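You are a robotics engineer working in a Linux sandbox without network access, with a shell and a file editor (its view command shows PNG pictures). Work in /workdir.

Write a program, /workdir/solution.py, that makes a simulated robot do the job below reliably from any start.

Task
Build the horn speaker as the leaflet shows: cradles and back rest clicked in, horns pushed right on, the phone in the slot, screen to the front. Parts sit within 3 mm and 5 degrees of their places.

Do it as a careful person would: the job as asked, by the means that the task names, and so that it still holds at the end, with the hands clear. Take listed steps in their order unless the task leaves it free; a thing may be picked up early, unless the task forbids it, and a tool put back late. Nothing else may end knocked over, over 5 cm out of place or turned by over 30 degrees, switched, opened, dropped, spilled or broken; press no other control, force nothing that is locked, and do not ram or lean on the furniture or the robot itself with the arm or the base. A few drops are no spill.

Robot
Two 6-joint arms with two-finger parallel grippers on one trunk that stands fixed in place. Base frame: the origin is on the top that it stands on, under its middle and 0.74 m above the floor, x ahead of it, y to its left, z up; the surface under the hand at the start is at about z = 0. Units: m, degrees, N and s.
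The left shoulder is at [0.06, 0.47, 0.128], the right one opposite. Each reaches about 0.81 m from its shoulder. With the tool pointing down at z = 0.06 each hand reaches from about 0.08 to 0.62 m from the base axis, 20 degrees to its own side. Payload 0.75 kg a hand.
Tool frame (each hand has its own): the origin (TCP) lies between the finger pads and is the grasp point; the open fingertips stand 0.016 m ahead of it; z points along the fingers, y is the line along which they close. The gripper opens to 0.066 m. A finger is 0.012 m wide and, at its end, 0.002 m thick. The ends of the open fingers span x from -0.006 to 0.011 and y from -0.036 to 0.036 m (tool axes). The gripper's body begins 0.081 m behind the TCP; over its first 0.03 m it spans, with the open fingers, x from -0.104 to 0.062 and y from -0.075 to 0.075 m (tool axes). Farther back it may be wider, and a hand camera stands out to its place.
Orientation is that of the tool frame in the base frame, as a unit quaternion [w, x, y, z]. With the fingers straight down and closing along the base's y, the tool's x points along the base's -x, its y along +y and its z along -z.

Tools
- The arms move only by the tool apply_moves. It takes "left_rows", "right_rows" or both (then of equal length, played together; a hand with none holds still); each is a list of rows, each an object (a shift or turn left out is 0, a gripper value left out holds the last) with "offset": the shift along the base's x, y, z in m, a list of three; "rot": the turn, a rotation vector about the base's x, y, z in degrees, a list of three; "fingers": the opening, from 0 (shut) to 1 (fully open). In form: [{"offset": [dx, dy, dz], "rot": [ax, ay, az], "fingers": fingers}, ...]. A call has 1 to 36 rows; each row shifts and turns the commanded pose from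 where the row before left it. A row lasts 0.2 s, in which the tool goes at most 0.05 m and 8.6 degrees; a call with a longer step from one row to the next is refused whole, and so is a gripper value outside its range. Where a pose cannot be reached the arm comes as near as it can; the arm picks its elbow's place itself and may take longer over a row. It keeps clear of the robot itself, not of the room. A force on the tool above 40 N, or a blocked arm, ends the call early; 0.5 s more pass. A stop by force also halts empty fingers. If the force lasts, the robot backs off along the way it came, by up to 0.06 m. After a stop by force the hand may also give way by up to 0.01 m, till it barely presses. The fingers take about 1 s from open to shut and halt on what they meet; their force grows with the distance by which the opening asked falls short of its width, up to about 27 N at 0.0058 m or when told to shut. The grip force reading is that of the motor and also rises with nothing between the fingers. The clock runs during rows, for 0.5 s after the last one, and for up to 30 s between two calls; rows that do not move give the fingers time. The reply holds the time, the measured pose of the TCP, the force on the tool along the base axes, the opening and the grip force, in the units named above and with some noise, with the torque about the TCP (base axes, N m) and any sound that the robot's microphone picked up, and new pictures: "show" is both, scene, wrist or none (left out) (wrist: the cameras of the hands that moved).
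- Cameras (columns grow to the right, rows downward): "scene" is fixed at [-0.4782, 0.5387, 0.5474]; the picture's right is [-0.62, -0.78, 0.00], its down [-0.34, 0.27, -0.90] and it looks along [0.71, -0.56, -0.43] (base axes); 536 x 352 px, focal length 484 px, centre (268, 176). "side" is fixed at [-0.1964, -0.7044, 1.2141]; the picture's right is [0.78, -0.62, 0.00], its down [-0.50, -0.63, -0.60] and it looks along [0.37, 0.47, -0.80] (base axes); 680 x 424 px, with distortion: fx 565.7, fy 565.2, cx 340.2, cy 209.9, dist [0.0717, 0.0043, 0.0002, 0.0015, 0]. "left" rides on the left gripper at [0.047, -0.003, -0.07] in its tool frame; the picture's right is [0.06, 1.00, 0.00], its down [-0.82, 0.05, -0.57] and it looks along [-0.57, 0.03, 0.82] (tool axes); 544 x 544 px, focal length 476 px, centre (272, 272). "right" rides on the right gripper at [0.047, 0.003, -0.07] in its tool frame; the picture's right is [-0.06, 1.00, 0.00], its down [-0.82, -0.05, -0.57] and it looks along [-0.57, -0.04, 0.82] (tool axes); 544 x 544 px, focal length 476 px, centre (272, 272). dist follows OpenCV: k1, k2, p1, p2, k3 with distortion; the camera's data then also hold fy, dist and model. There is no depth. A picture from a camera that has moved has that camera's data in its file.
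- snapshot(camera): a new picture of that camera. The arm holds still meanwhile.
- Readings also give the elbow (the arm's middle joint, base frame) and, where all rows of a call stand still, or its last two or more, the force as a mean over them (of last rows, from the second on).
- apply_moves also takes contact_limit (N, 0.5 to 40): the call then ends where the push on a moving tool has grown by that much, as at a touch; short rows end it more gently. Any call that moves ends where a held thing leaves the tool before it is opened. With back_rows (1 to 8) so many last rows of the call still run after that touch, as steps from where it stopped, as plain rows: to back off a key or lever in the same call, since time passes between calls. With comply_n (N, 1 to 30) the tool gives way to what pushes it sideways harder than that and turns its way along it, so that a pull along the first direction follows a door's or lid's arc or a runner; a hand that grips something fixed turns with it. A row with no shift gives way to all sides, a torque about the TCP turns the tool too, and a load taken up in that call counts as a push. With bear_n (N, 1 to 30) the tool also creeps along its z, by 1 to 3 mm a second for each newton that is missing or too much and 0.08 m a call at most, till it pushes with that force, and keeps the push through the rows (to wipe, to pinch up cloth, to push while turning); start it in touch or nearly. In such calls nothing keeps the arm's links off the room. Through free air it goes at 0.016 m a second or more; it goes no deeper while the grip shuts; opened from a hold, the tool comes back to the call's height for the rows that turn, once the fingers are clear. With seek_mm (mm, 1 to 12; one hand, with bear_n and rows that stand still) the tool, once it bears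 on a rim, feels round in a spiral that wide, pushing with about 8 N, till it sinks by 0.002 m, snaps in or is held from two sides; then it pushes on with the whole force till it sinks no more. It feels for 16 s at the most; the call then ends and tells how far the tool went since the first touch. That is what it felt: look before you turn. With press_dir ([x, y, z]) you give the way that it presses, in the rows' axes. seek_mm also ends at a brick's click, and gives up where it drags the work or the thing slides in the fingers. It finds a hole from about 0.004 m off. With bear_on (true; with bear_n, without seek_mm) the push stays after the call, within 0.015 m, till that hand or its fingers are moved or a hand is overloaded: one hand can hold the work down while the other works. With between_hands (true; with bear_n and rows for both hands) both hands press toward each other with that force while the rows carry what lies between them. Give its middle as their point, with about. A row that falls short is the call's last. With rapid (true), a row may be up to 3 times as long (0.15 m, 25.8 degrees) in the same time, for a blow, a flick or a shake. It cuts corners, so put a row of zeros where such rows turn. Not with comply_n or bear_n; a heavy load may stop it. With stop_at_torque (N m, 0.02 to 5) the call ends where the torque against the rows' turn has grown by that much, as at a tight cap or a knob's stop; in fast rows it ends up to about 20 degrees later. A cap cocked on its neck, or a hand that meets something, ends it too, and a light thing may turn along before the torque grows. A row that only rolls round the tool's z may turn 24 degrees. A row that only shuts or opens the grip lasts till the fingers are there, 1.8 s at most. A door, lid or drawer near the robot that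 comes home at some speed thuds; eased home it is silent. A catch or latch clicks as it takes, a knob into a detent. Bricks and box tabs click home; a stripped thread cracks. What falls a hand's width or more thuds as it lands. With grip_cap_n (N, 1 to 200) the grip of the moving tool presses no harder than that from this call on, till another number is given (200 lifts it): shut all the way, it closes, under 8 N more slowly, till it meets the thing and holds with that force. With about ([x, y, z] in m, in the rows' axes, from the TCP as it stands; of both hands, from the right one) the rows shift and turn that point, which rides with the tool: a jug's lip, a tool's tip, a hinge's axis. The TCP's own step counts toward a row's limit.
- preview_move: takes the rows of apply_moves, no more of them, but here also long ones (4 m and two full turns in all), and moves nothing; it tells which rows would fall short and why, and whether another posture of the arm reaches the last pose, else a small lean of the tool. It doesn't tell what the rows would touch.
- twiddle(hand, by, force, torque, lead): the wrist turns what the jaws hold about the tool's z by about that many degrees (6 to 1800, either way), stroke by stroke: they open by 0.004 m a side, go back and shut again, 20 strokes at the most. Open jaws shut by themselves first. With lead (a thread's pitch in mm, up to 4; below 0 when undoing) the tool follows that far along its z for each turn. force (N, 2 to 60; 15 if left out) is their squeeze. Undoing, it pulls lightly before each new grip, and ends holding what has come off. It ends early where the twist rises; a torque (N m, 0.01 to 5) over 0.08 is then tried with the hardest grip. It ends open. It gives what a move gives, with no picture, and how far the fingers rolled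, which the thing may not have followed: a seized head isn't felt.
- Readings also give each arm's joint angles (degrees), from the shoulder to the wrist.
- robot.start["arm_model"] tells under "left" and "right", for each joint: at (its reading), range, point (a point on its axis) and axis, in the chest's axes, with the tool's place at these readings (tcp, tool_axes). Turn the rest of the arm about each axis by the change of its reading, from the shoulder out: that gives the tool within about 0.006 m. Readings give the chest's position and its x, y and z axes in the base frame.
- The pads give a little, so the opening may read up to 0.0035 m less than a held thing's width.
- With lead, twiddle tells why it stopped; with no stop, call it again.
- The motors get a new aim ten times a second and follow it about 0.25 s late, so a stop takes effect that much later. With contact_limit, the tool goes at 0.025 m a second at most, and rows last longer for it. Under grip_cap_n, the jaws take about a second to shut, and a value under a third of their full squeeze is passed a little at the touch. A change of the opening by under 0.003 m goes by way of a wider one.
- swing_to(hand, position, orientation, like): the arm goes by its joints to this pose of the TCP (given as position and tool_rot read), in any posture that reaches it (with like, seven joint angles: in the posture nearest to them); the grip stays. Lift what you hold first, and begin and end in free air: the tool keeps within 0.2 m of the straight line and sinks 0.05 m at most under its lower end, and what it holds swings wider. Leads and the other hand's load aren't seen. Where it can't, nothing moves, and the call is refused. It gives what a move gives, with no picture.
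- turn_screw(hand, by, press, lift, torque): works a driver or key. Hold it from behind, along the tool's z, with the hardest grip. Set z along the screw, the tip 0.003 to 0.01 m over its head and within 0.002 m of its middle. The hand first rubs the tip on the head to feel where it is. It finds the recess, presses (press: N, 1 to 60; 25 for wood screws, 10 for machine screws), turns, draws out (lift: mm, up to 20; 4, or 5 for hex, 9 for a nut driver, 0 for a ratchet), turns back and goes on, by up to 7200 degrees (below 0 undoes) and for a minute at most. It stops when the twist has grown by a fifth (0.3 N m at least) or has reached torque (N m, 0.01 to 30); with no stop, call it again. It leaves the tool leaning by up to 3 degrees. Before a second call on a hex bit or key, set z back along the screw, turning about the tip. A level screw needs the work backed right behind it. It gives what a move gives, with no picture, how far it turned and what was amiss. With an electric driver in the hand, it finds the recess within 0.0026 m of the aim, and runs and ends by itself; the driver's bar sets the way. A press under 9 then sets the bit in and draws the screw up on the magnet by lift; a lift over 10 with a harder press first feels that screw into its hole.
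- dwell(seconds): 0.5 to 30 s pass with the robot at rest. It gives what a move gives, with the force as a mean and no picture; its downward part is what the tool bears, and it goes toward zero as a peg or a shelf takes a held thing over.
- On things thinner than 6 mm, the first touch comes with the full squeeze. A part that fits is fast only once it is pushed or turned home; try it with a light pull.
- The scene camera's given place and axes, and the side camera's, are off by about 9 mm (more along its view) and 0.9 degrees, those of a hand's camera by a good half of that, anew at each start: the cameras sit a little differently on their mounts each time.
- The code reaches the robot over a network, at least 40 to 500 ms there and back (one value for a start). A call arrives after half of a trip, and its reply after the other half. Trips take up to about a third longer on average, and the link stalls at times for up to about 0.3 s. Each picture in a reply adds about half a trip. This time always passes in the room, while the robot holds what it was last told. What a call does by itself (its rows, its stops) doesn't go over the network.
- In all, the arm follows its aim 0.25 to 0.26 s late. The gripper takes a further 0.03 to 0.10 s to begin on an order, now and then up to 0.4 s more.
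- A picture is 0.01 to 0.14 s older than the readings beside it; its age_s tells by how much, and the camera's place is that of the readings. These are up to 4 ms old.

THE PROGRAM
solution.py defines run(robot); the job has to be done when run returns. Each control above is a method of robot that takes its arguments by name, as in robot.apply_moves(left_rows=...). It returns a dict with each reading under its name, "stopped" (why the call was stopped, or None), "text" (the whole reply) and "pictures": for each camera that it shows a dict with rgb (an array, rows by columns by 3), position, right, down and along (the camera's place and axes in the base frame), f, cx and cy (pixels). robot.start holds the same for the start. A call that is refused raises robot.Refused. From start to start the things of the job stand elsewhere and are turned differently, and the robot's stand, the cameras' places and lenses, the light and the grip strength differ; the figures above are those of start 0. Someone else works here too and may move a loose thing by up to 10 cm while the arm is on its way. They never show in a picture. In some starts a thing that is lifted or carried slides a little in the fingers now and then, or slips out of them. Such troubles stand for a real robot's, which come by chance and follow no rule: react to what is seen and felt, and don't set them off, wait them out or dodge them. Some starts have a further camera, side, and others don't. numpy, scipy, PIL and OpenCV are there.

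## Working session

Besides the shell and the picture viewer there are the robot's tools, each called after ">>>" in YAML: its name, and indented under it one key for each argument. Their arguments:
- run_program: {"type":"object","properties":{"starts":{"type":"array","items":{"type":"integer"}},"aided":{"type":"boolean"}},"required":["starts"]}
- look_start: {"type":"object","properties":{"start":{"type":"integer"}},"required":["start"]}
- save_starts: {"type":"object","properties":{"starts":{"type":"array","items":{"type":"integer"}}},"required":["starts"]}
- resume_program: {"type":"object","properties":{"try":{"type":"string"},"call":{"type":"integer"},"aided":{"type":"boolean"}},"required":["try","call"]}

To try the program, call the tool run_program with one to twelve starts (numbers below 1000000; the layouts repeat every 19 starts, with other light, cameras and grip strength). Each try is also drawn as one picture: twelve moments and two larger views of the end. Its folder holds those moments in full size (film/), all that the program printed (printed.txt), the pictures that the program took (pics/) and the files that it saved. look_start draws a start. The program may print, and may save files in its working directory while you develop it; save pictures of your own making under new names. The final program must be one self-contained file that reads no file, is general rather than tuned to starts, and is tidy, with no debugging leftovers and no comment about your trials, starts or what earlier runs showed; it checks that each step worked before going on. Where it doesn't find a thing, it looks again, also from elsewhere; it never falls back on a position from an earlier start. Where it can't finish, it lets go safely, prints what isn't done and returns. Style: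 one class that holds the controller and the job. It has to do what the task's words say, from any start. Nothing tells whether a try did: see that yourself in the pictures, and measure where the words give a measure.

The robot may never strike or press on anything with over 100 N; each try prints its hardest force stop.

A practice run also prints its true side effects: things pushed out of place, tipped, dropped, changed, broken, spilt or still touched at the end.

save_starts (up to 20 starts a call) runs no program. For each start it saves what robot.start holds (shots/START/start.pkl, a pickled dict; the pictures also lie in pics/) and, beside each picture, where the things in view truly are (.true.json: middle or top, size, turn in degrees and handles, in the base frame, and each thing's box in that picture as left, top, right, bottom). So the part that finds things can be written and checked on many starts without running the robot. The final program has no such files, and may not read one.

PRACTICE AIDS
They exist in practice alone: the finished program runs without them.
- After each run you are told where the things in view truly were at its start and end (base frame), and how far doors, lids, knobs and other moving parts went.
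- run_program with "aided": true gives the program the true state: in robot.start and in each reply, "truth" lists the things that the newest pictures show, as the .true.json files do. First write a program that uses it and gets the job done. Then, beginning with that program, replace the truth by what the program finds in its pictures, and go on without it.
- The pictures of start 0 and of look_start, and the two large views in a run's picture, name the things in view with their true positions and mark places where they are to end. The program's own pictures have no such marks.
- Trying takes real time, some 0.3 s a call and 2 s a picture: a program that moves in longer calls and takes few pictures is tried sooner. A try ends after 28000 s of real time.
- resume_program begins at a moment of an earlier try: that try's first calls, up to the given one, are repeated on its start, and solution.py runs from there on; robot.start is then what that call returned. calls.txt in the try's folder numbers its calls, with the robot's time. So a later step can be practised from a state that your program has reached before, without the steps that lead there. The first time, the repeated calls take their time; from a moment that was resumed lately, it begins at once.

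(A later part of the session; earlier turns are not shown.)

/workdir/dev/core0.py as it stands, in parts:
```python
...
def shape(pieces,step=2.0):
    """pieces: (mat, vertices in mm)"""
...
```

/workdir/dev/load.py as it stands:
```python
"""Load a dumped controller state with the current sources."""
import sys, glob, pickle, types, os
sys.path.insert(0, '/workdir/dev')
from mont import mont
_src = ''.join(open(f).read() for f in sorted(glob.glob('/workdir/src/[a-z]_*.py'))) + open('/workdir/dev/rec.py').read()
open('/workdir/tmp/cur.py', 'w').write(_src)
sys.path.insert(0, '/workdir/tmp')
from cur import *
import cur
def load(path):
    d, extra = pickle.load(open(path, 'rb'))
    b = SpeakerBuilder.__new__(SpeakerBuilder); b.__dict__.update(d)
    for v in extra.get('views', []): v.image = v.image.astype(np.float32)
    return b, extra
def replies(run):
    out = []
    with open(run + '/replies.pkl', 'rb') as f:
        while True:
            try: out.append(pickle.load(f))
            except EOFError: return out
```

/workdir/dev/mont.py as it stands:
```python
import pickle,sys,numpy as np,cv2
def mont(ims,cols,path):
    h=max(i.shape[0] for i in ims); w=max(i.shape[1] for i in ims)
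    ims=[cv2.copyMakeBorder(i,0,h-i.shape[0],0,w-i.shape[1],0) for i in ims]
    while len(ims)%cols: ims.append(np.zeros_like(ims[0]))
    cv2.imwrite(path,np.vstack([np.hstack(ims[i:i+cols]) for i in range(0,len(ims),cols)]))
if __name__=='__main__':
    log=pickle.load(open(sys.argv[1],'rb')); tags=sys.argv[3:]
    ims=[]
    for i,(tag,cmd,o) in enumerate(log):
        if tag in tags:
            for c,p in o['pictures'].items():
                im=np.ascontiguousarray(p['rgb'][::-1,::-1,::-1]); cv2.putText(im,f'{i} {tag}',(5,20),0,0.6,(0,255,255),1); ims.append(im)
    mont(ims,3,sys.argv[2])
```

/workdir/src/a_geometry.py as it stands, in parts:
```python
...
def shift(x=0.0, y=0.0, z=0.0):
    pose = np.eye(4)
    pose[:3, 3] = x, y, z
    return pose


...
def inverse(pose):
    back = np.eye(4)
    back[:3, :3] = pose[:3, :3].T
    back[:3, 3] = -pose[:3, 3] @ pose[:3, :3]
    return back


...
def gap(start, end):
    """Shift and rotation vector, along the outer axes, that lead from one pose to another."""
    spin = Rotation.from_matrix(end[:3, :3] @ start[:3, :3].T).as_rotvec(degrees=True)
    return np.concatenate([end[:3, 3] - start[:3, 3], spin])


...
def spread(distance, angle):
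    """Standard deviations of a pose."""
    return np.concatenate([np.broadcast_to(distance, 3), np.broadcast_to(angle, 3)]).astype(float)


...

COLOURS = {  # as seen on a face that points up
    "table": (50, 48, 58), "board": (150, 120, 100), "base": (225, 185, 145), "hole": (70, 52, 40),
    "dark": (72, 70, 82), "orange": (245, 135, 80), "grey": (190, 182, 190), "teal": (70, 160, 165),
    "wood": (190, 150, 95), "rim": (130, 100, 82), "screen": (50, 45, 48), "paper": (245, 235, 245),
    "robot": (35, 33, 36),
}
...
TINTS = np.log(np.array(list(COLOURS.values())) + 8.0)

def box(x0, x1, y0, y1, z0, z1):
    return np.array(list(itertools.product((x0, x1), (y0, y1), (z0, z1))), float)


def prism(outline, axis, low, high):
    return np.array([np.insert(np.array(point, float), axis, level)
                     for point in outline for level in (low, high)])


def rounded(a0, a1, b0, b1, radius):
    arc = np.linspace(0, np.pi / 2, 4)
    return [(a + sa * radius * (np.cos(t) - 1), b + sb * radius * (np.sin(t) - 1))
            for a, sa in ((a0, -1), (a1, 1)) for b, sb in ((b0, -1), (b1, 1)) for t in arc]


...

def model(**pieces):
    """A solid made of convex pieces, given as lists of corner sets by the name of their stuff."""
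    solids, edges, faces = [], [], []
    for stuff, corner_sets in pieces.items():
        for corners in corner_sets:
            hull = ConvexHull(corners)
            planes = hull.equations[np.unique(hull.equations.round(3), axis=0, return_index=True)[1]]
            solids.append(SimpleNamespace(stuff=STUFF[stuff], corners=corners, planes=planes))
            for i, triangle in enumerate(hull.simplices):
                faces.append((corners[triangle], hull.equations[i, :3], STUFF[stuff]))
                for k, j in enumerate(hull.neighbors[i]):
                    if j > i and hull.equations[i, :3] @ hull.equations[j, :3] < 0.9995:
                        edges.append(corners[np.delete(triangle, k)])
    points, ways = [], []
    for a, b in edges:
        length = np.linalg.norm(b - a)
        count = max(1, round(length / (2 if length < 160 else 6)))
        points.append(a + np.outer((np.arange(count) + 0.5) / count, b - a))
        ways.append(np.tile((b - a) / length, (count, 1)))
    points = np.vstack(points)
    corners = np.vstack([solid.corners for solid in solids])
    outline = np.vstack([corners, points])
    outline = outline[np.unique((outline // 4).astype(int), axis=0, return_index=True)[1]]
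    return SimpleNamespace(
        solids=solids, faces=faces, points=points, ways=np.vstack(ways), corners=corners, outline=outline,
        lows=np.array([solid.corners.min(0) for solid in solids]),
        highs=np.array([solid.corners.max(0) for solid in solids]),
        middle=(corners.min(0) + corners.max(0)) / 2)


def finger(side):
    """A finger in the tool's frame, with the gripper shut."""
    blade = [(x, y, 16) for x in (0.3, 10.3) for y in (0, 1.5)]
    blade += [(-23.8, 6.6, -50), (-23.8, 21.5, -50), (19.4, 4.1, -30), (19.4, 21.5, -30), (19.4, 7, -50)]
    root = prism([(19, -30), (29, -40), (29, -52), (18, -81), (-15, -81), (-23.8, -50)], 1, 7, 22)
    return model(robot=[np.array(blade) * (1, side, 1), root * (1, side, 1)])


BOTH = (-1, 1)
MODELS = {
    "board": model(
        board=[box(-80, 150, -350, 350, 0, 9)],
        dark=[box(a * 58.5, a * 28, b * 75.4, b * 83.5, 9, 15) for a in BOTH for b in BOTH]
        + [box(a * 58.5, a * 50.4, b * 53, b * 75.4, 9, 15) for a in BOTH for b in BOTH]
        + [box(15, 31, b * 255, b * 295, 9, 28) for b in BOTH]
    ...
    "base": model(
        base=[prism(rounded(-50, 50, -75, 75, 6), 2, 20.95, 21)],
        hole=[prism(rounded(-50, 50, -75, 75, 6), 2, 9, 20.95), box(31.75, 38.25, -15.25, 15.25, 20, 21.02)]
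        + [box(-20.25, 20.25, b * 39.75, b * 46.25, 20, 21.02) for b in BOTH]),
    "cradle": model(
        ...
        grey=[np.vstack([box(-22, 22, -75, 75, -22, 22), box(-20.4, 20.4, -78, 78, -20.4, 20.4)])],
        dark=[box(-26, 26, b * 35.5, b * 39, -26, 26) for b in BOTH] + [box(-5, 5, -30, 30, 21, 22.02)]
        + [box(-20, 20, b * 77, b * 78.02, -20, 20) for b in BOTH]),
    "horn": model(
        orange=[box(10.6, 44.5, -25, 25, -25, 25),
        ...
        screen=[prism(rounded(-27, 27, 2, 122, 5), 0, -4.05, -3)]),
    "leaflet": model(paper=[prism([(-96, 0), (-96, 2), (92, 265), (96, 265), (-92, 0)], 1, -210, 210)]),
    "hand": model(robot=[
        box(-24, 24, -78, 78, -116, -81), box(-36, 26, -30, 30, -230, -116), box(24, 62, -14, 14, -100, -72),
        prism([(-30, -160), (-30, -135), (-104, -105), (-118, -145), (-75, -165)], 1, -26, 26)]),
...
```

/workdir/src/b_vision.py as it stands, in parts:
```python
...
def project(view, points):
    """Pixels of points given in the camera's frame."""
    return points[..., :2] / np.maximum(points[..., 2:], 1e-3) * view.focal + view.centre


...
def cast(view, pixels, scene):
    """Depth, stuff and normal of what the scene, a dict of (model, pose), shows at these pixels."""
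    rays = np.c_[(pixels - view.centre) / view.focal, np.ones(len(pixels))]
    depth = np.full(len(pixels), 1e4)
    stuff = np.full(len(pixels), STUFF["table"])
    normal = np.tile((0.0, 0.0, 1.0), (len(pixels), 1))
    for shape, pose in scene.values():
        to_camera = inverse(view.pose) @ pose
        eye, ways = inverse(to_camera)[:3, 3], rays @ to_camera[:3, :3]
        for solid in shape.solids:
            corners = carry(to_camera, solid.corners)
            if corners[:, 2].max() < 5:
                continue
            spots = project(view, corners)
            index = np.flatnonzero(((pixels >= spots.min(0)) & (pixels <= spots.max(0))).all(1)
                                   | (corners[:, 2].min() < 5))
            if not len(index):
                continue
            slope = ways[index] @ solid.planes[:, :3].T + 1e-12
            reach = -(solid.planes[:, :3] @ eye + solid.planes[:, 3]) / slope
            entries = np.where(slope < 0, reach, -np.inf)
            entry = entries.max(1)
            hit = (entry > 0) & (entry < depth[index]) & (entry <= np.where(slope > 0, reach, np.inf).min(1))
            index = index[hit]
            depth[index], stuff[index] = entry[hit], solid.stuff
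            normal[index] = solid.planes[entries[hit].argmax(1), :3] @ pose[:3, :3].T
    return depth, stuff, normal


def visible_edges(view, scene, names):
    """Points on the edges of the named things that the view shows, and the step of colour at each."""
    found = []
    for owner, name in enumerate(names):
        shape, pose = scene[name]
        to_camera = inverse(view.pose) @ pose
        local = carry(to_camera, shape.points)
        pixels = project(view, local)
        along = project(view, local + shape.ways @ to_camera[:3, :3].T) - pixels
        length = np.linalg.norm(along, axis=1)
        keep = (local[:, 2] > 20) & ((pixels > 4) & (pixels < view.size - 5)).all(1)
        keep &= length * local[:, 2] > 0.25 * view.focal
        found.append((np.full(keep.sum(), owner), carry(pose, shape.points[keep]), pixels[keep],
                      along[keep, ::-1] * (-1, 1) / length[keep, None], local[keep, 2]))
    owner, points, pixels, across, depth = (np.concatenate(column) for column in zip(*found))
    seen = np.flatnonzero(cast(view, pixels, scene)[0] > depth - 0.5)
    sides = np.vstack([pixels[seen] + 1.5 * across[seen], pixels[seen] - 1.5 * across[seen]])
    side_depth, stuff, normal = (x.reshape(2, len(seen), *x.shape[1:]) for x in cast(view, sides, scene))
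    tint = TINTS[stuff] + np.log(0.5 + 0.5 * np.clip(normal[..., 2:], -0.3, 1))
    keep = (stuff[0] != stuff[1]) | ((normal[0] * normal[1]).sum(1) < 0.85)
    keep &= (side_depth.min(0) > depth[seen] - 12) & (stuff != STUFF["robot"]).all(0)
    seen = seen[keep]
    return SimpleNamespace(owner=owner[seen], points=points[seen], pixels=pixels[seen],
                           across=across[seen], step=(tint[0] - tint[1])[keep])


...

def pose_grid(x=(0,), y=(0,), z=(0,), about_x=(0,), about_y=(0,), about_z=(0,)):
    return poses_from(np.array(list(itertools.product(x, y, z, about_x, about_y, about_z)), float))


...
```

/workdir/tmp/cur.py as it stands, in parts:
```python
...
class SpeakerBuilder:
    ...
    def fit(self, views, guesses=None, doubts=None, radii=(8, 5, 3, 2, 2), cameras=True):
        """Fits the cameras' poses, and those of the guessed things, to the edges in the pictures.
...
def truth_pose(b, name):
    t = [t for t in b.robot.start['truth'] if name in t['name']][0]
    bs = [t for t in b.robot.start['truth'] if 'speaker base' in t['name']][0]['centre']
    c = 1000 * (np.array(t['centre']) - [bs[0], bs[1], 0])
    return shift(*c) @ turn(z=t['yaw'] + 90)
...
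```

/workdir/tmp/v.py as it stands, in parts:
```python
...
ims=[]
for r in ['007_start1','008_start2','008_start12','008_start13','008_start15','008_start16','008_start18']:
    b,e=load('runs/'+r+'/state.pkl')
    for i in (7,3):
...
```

View /workdir/tmp/v.png

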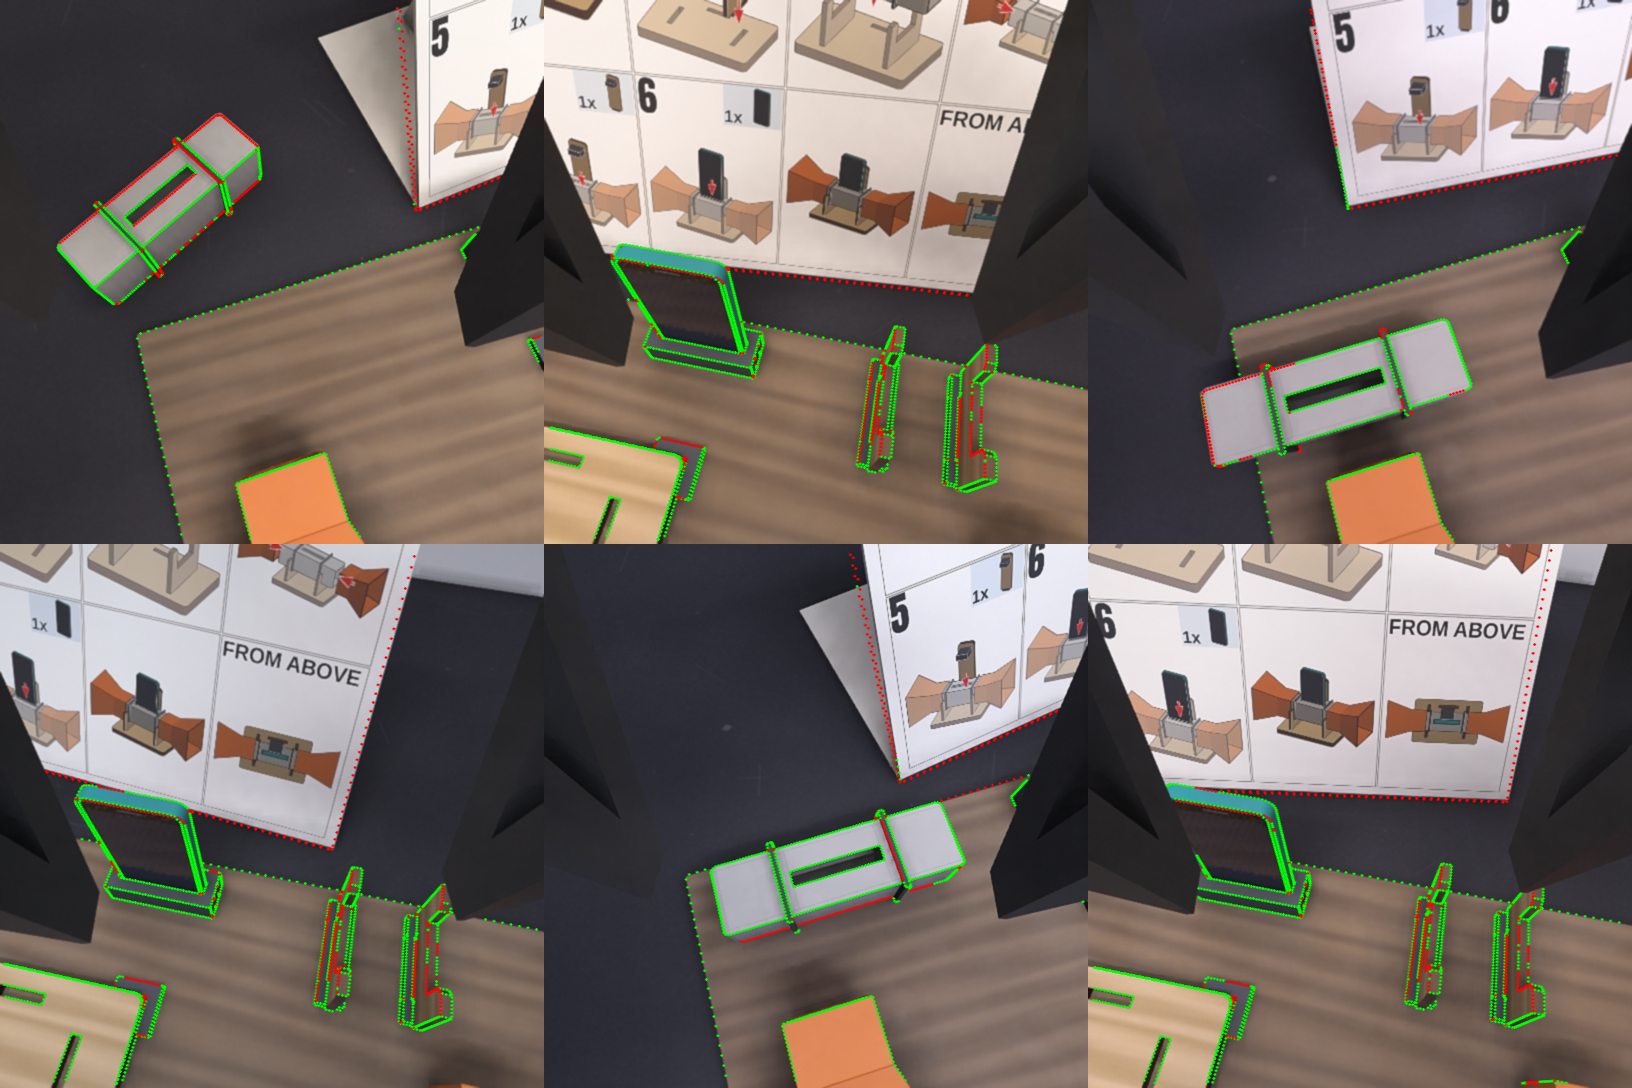

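```bash
cd /workdir && python3 - <<'EOF'
p='src/a_geometry.py'
s=open(p).read()
i=s.index("COLOURS = {"); j=s.index("def box(")
s=s[:i]+'''COLOURS = {  # logarithms of brightness, red over green and green over blue, facing up, against the board's
    "table": (-0.6, -0.14, -0.25), "board": (0, 0, 0), "wood": (0.43, 0, 0.1), "rim": (-0.2, 0.04, 0.01),
    "hole": (-0.9, 0.04, 0), "dark": (-0.17, -0.15, -0.19), "black": (-0.55, -0.14, -0.17),
    "orange": (0.14, 0.35, 0.34), "grey": (0.48, -0.14, -0.14), "teal": (0.12, -0.92, -0.17),
    "screen": (-0.1, -0.08, -0.17), "paper": (0.8, -0.14, -0.14), "robot": (-0.5, -0.13, -0.15),
}
STUFF = {name: index for index, name in enumerate(COLOURS)}
TONES = np.array(list(COLOURS.values()), np.float32)
TO_TONE = np.array([(1 / 3, 1, 0), (1 / 3, -1, 1), (1 / 3, 0, -1)], np.float32)  # from logarithms of red, green, blue


'''+s[j:]
i=s.index("def model("); j=s.index("def finger(")
s=s[:i]+'''def convex(stuff, corners):
    """A convex piece: its planes and their stuff, its edges, and points all over its faces."""
    hull = ConvexHull(corners)
    _, first, plane_of = np.unique(hull.equations.round(3), axis=0, return_index=True, return_inverse=True)
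    planes, plane_of = hull.equations[first], plane_of.ravel()
    stuffs = np.full(len(planes), STUFF[stuff])
    if stuff == "wood":  # plywood is darker on its cut edges
        stuffs[np.abs(planes[:, np.ptp(corners, axis=0).argmin()]) < 0.9] = STUFF["rim"]
    edges = [corners[np.delete(triangle, k)]
             for i, triangle in enumerate(hull.simplices) for k, j in enumerate(hull.neighbors[i])
             if j > i and hull.equations[i, :3] @ hull.equations[j, :3] < 0.9995]
    triangles = corners[hull.simplices]
    areas = np.linalg.norm(np.cross(*(triangles[:, 1:] - triangles[:, :1]).transpose(1, 0, 2)), axis=1) / 2
    random = np.random.default_rng(0)
    chosen = random.choice(len(areas), int(hull.area / 10) + 1, p=areas / areas.sum())
    dots = np.einsum("ni,nij->nj", random.dirichlet((1, 1, 1), len(chosen)), triangles[chosen])
    return SimpleNamespace(corners=corners, planes=planes, stuffs=stuffs, edges=edges,
                           skin=np.c_[dots, planes[plane_of[chosen], :3], stuffs[plane_of[chosen]]])


def model(**pieces):
    """A solid made of convex pieces, given as lists of corner sets by the name of their stuff."""
    solids = [convex(stuff, corners) for stuff, corner_sets in pieces.items() for corners in corner_sets]
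    points, ways = [], []
    for a, b in (edge for solid in solids for edge in solid.edges):
        length = np.linalg.norm(b - a)
        count = max(1, round(length / (2 if length < 160 else 6)))
        points.append(a + np.outer((np.arange(count) + 0.5) / count, b - a))
        ways.append(np.tile((b - a) / length, (count, 1)))
    points = np.vstack(points)
    corners = np.vstack([solid.corners for solid in solids])
    outline = np.vstack([corners, points])
    skin = np.vstack([solid.skin for solid in solids])
    for solid in solids:
        skin = skin[((skin[:, :3] + 0.01 * skin[:, 3:6]) @ solid.planes[:, :3].T + solid.planes[:, 3]).max(1) > 0]
    return SimpleNamespace(
        solids=solids, points=points, ways=np.vstack(ways), corners=corners,
        outline=outline[np.unique((outline // 4).astype(int), axis=0, return_index=True)[1]],
        skin=np.random.default_rng(0).permutation(skin)[:600].astype(np.float32),
        lows=np.array([solid.corners.min(0) for solid in solids]),
        highs=np.array([solid.corners.max(0) for solid in solids]),
        middle=(corners.min(0) + corners.max(0)) / 2)


'''+s[j:]
s=s.replace('''        base=[prism(rounded(-50, 50, -75, 75, 6), 2, 20.95, 21)],
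        hole=[prism(rounded(-50, 50, -75, 75, 6), 2, 9, 20.95), box(31.75, 38.25, -15.25, 15.25, 20, 21.02)]
''','''        wood=[prism(rounded(-50, 50, -75, 75, 6), 2, 9, 21)],
        hole=[box(31.75, 38.25, -15.25, 15.25, 20, 21.02)]
''')
s=s.replace('''        dark=[box(-26, 26, b * 35.5, b * 39, -26, 26) for b in BOTH] + [box(-5, 5, -30, 30, 21, 22.02)]
        + [box(-20, 20, b * 77, b * 78.02, -20, 20) for b in BOTH]),''','''        dark=[box(-26, 26, b * 35.5, b * 39, -26, 26) for b in BOTH]
        + [box(-19.5, 19.5, b * 77, b * 78.02, -19.5, 19.5) for b in BOTH],
        black=[box(-5, 5, -30, 30, 21, 22.02)]),''')
s=s.replace('''model(paper=[prism([(-96, 0), (-96, 2), (92, 265), (96, 265), (-92, 0)], 1, -210, 210)]),''','''model(paper=[prism([(-96, 0), (-96, 2), (94, 265), (96, 264), (-94, 0)], 1, -210, 210)]),''')
s=s.replace('''        box(-24, 24, -78, 78, -116, -81), box(-36''','''        box(-24, 24, -78, 78, -116, -78), box(-36''')
open(p,'w').write(s)
p='src/b_vision.py'
s=open(p).read()
s=s.replace('''            depth[index], stuff[index] = entry[hit], solid.stuff
            normal[index] = solid.planes[entries[hit].argmax(1), :3] @ pose[:3, :3].T
''','''            plane = entries[hit].argmax(1)
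            depth[index], stuff[index] = entry[hit], solid.stuffs[plane]
            normal[index] = solid.planes[plane, :3] @ pose[:3, :3].T
''')
s=s.replace('''    tint = TINTS[stuff] + np.log(0.5 + 0.5 * np.clip(normal[..., 2:], -0.3, 1))
''','''    tint = expected_tone(stuff, normal[..., 2]) @ np.linalg.inv(TO_TONE)
''')
s=s.replace('''def visible_edges(''','''def expected_tone(stuff, upward):
    """The colour of a face, which is the darker the less its normal points up."""
    return TONES[stuff] + np.log(0.5 + 0.5 * np.clip(upward, -0.3, 1))[..., None] * np.float32((1, 0, 0))


def visible_edges(''')
s=s.replace('''def pose_grid(''','''def misfit(tone, expected, dimmer=0.25):
    """How badly colours agree with the expected ones; they may lie in shadow by about dimmer."""
    off = tone - expected
    tolerance = 0.045 + 0.15 * np.abs(expected[..., 1:])
    square = (off[..., 0] / np.where(off[..., 0] < 0, dimmer, 0.22)) ** 2 + ((off[..., 1:] / tolerance) ** 2).sum(-1)
    return 1.5 * np.log1p(square / 3)


def colour_map(view, scene, cell=4):
    """For a grid of pixels: their colour, how badly the known scene explains it, and that scene's depth."""
    columns, rows = view.size // cell
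    pixels = (np.dstack(np.meshgrid(np.arange(columns), np.arange(rows))).reshape(-1, 2) + 0.5) * cell - 0.5
    depth, stuff, normal = cast(view, pixels, scene)
    tone = np.log(cv2.resize(view.image, (columns, rows), interpolation=cv2.INTER_AREA) + 8).reshape(-1, 3) @ TO_TONE
    board = stuff == STUFF["board"]
    tone -= np.median(tone[board], 0) if board.sum() > 100 else np.median(tone, 0) - TONES[STUFF["table"]]
    rays = np.c_[(pixels - view.centre) / view.focal, np.ones(len(pixels))] @ view.pose[:3, :3].T
    ground = view.pose[:2, 3] + rays[:, :2] * view.pose[2, 3] / np.maximum(-rays[:, 2:], 1e-3)
    beyond = (stuff == STUFF["table"]) & ~((ground > (-240, -520)) & (ground < (390, 520))).all(1)
    cost = misfit(tone, expected_tone(stuff, normal[:, 2]), 0.45)
    cost = np.minimum(cost, misfit(tone, expected_tone(STUFF["robot"], np.zeros(1)), 0.45) + 0.7)
    cost = np.where(beyond | (stuff == STUFF["paper"]) | (stuff == STUFF["screen"]), np.minimum(cost, 0.8), cost)
    cost = cv2.erode(cost.reshape(rows, columns), np.ones((2, 2)))
    depth = cv2.erode(depth.reshape(rows, columns), np.ones((3, 3)))
    layers = np.dstack([tone.reshape(rows, columns, 3), cost, depth]).astype(np.float32)
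    return SimpleNamespace(view=view, cell=cell, layers=np.pad(layers, ((1, 1), (1, 1), (0, 0))))


def colour_scores(maps, shape, poses, count):
    """How much better the pictures' colours are explained with the solid at each of these poses."""
    skin, scores = shape.skin[:count], np.zeros(len(poses))
    for first in range(0, len(poses), 500):
        batch = poses[first:first + 500].astype(np.float32)
        expected = expected_tone(skin[:, 6].astype(int), batch[:, 2, :3] @ skin[:, 3:6].T)
        for colours in maps:
            view, layers = colours.view, colours.layers
            seen = inverse(view.pose).astype(np.float32) @ batch
            turned = seen[:, :3, :3].transpose(0, 2, 1)
            points = skin[:, :3] @ turned + seen[:, None, :3, 3]
            facing = -(points * (skin[:, 3:6] @ turned)).sum(-1) / points[..., 2]
            pose, dot = np.nonzero(facing > 0)
            points = points[pose, dot]
            cells = np.clip((project(view, points) + 0.5) / colours.cell + 1, 0, np.array(layers.shape[1::-1]) - 1)
            found = layers[cells[:, 1].astype(int), cells[:, 0].astype(int)]
            gain = (found[:, 3] - misfit(found[:, :3], expected[pose, dot])) * facing[pose, dot]
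            shown = (points[:, 2] > 20) & (points[:, 2] < found[:, 4] + 3)
            scores[first:first + 500] += np.bincount(pose, gain * shown, len(batch)) / len(skin)
    return scores


def stances(shape):
    """The turns in which a solid can rest on a level surface."""
    hull = ConvexHull(shape.corners)
    triangles = shape.corners[hull.simplices]
    areas = np.linalg.norm(np.cross(*(triangles[:, 1:] - triangles[:, :1]).transpose(1, 0, 2)), axis=1) / 2
    normals = np.unique(hull.equations[areas > 80, :3].round(1), axis=0)
    return np.array([Rotation.align_vectors([(0, 0, -1)], [normal])[0].as_matrix() for normal in normals])


def pose_grid(''')
open(p,'w').write(s)
EOF
cat > tmp/a.py <<'EOF'
import sys; sys.path.insert(0,'/workdir/dev')
from load import *
for k in ('duct','rest','cradle','horn','phone'): print(k,len(stances(MODELS[k])),stances(MODELS[k])[:,2].round(1).tolist())
for r in ['008_start0','008_start8','008_start17','008_start12','008_start16']:
    b,e=load('runs/'+r+'/state.pkl'); b.robot=types.SimpleNamespace(start=replies('runs/'+r)[0][2])
    L=truth_pose(b,'leaflet')@shift(z=-133); V=e['views'][6:]
    for v in e['views']: v.other={}
    f=b.fit(V,{'leaflet':L},{'leaflet':spread((10,10,.1),(.1,10,3))},radii=(14,10,8,5,3,2),cameras=False)['leaflet']
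    print(gap(np.eye(4),inverse(L@shift(-96))@f.pose@shift(-96)),f.share)
EOF
python3 tmp/a.py
```

```text
duct 14 [[1.0, 0.1, -0.0], [1.0, 0.0, 0.0], [1.0, -0.1, -0.0], [0.0, 1.0, 0.0], [0.0, 0.1, 1.0], [0.0, 0.1, -1.0], [0.0, 0.0, 1.0], [-0.0, 0.0, -1.0], [-0.0, -0.1, 1.0], [-0.0, -0.1, -1.0], [-0.0, -1.0, 0.0], [-1.0, 0.1, -0.0], [-1.0, 0.0, 0.0], [-1.0, -0.1, -0.0]]
rest 12 [[1.0, 0.0, 0.2], [1.0, 0.0, 0.0], [0.9, 0.3, 0.2], [0.9, -0.3, 0.2], [0.4, 0.0, -0.9], [0.3, 1.0, 0.0], [0.3, -1.0, 0.0], [0.0, 1.0, 0.0], [0.0, 0.0, 1.0], [-0.0, 0.0, -1.0], [-0.0, -1.0, 0.0], [-1.0, 0.0, 0.0]]
cradle 6 [[1.0, 0.0, 0.0], [0.0, 1.0, 0.0], [0.0, 0.0, 1.0], [-0.0, 0.0, -1.0], [-0.0, -1.0, 0.0], [-1.0, 0.0, 0.0]]
horn 6 [[1.0, 0.0, 0.0], [-0.2, 1.0, 0.0], [-0.2, 0.0, 1.0], [-0.2, 0.0, -1.0], [-0.2, -1.0, 0.0], [-1.0, 0.0, 0.0]]
phone 6 [[1.0, 0.0, 0.0], [0.0, 1.0, 0.0], [0.0, 0.0, 1.0], [-0.0, 0.0, -1.0], [-0.0, -1.0, 0.0], [-1.0, 0.0, 0.0]]
[ 1.62 -3.79  0.34  0.03  0.2   0.2 ] 0.7155361050328227
[ 0.92 -1.06  1.17 -0.04  0.69 -0.18] 0.6658823529411765
[ 1.01 -1.1   1.62  0.02  0.95 -0.19] 0.8202959830866807
[ 1.62 -3.29  0.62  0.06  0.37 -0.11] 0.6729411764705883
[ 0.71 -1.02  0.95 -0.05  0.56 -0.57] 0.6809954751131222
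```

```bash
cd /workdir && ls -la . src dev runs | head -120 && wc -l src/*.py
```

```text
.:
total 116
drwxr-xr-x  9 agent agent  4096 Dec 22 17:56 .
drwxr-xr-x 22 root  root   4096 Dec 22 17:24 ..
-rwxr-xr-x  1 agent agent   174 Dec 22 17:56 build.sh
drwxr-xr-x  2 agent agent  4096 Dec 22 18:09 dev
drwxr-xr-x  2 agent agent  4096 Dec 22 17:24 pics
drwxr-xr-x 26 agent agent  4096 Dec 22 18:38 runs
drwxr-xr-x 22 agent agent  4096 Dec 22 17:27 shots
-rw-r--r--  1 agent agent 62521 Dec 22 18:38 solution.py
drwxr-xr-x  2 agent agent  4096 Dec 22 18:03 src
drwxr-xr-x  3 agent agent  4096 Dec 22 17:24 start0
drwxr-xr-x  2 agent agent  4096 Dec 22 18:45 tmp
-rw-r--r--  1 agent agent   682 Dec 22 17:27 tools_view.py

dev:
total 56
drwxr-xr-x 2 agent agent 4096 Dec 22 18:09 .
drwxr-xr-x 9 agent agent 4096 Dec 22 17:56 ..
-rw-r--r-- 1 agent agent 7984 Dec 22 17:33 core0.py
-rw-r--r-- 1 agent agent 2112 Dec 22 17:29 explore_head.py
-rw-r--r-- 1 agent agent 3050 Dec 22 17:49 explore_kin.py
-rw-r--r-- 1 agent agent 3959 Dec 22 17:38 geo0.py
-rw-r--r-- 1 agent agent  794 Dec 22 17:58 load.py
-rw-r--r-- 1 agent agent  731 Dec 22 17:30 mont.py
-rw-r--r-- 1 agent agent  708 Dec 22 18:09 plot.py
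-rw-r--r-- 1 agent agent 2018 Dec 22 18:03 rec.py
-rw-r--r-- 1 agent agent 2031 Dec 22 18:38 t1.py
-rw-r--r-- 1 agent agent 1779 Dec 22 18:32 t2.py
-rw-r--r-- 1 agent agent 1005 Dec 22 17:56 t_survey.py

runs:
total 104
drwxr-xr-x 26 agent agent 4096 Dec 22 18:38 .
drwxr-xr-x  9 agent agent 4096 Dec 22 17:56 ..
drwxr-xr-x  3 agent agent 4096 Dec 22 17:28 002_start5
drwxr-xr-x  4 agent agent 4096 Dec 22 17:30 003_start5
drwxr-xr-x  4 agent agent 4096 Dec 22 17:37 004_start5
drwxr-xr-x  4 agent agent 4096 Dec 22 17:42 005_start5
drwxr-xr-x  4 agent agent 4096 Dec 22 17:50 006_start5
drwxr-xr-x  4 agent agent 4096 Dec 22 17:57 007_start1
drwxr-xr-x  4 agent agent 4096 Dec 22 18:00 008_start0
drwxr-xr-x  4 agent agent 4096 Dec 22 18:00 008_start12
drwxr-xr-x  4 agent agent 4096 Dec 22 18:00 008_start13
drwxr-xr-x  4 agent agent 4096 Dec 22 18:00 008_start15
drwxr-xr-x  4 agent agent 4096 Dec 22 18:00 008_start16
drwxr-xr-x  4 agent agent 4096 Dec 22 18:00 008_start17
drwxr-xr-x  4 agent agent 4096 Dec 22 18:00 008_start18
drwxr-xr-x  4 agent agent 4096 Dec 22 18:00 008_start2
drwxr-xr-x  4 agent agent 4096 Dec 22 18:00 008_start8
drwxr-xr-x  4 agent agent 4096 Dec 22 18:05 009_start5
drwxr-xr-x  4 agent agent 4096 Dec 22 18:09 010_start5
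drwxr-xr-x  4 agent agent 4096 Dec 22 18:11 011_start5
drwxr-xr-x  4 agent agent 4096 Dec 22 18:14 012_start5
drwxr-xr-x  4 agent agent 4096 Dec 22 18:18 013_start5
drwxr-xr-x  4 agent agent 4096 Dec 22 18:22 014_start5
drwxr-xr-x  4 agent agent 4096 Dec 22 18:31 015_start5
drwxr-xr-x  4 agent agent 4096 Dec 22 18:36 016_start5
drwxr-xr-x  4 agent agent 4096 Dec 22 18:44 017_start5

src:
total 80
drwxr-xr-x 2 agent agent  4096 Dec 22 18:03 .
drwxr-xr-x 9 agent agent  4096 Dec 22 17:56 ..
-rw-r--r-- 1 agent agent 12516 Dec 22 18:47 a_geometry.py
-rw-r--r-- 1 agent agent 11505 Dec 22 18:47 b_vision.py
-rw-r--r-- 1 agent agent  3258 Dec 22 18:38 c_arm.py
-rw-r--r-- 1 agent agent 12182 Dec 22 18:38 d_control.py
-rw-r--r-- 1 agent agent 14014 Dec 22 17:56 e_seeing.py
-rw-r--r-- 1 agent agent 10110 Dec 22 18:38 g_handling.py
  265 src/a_geometry.py
  207 src/b_vision.py
   59 src/c_arm.py
  243 src/d_control.py
  236 src/e_seeing.py
  189 src/g_handling.py
 1199 total
```

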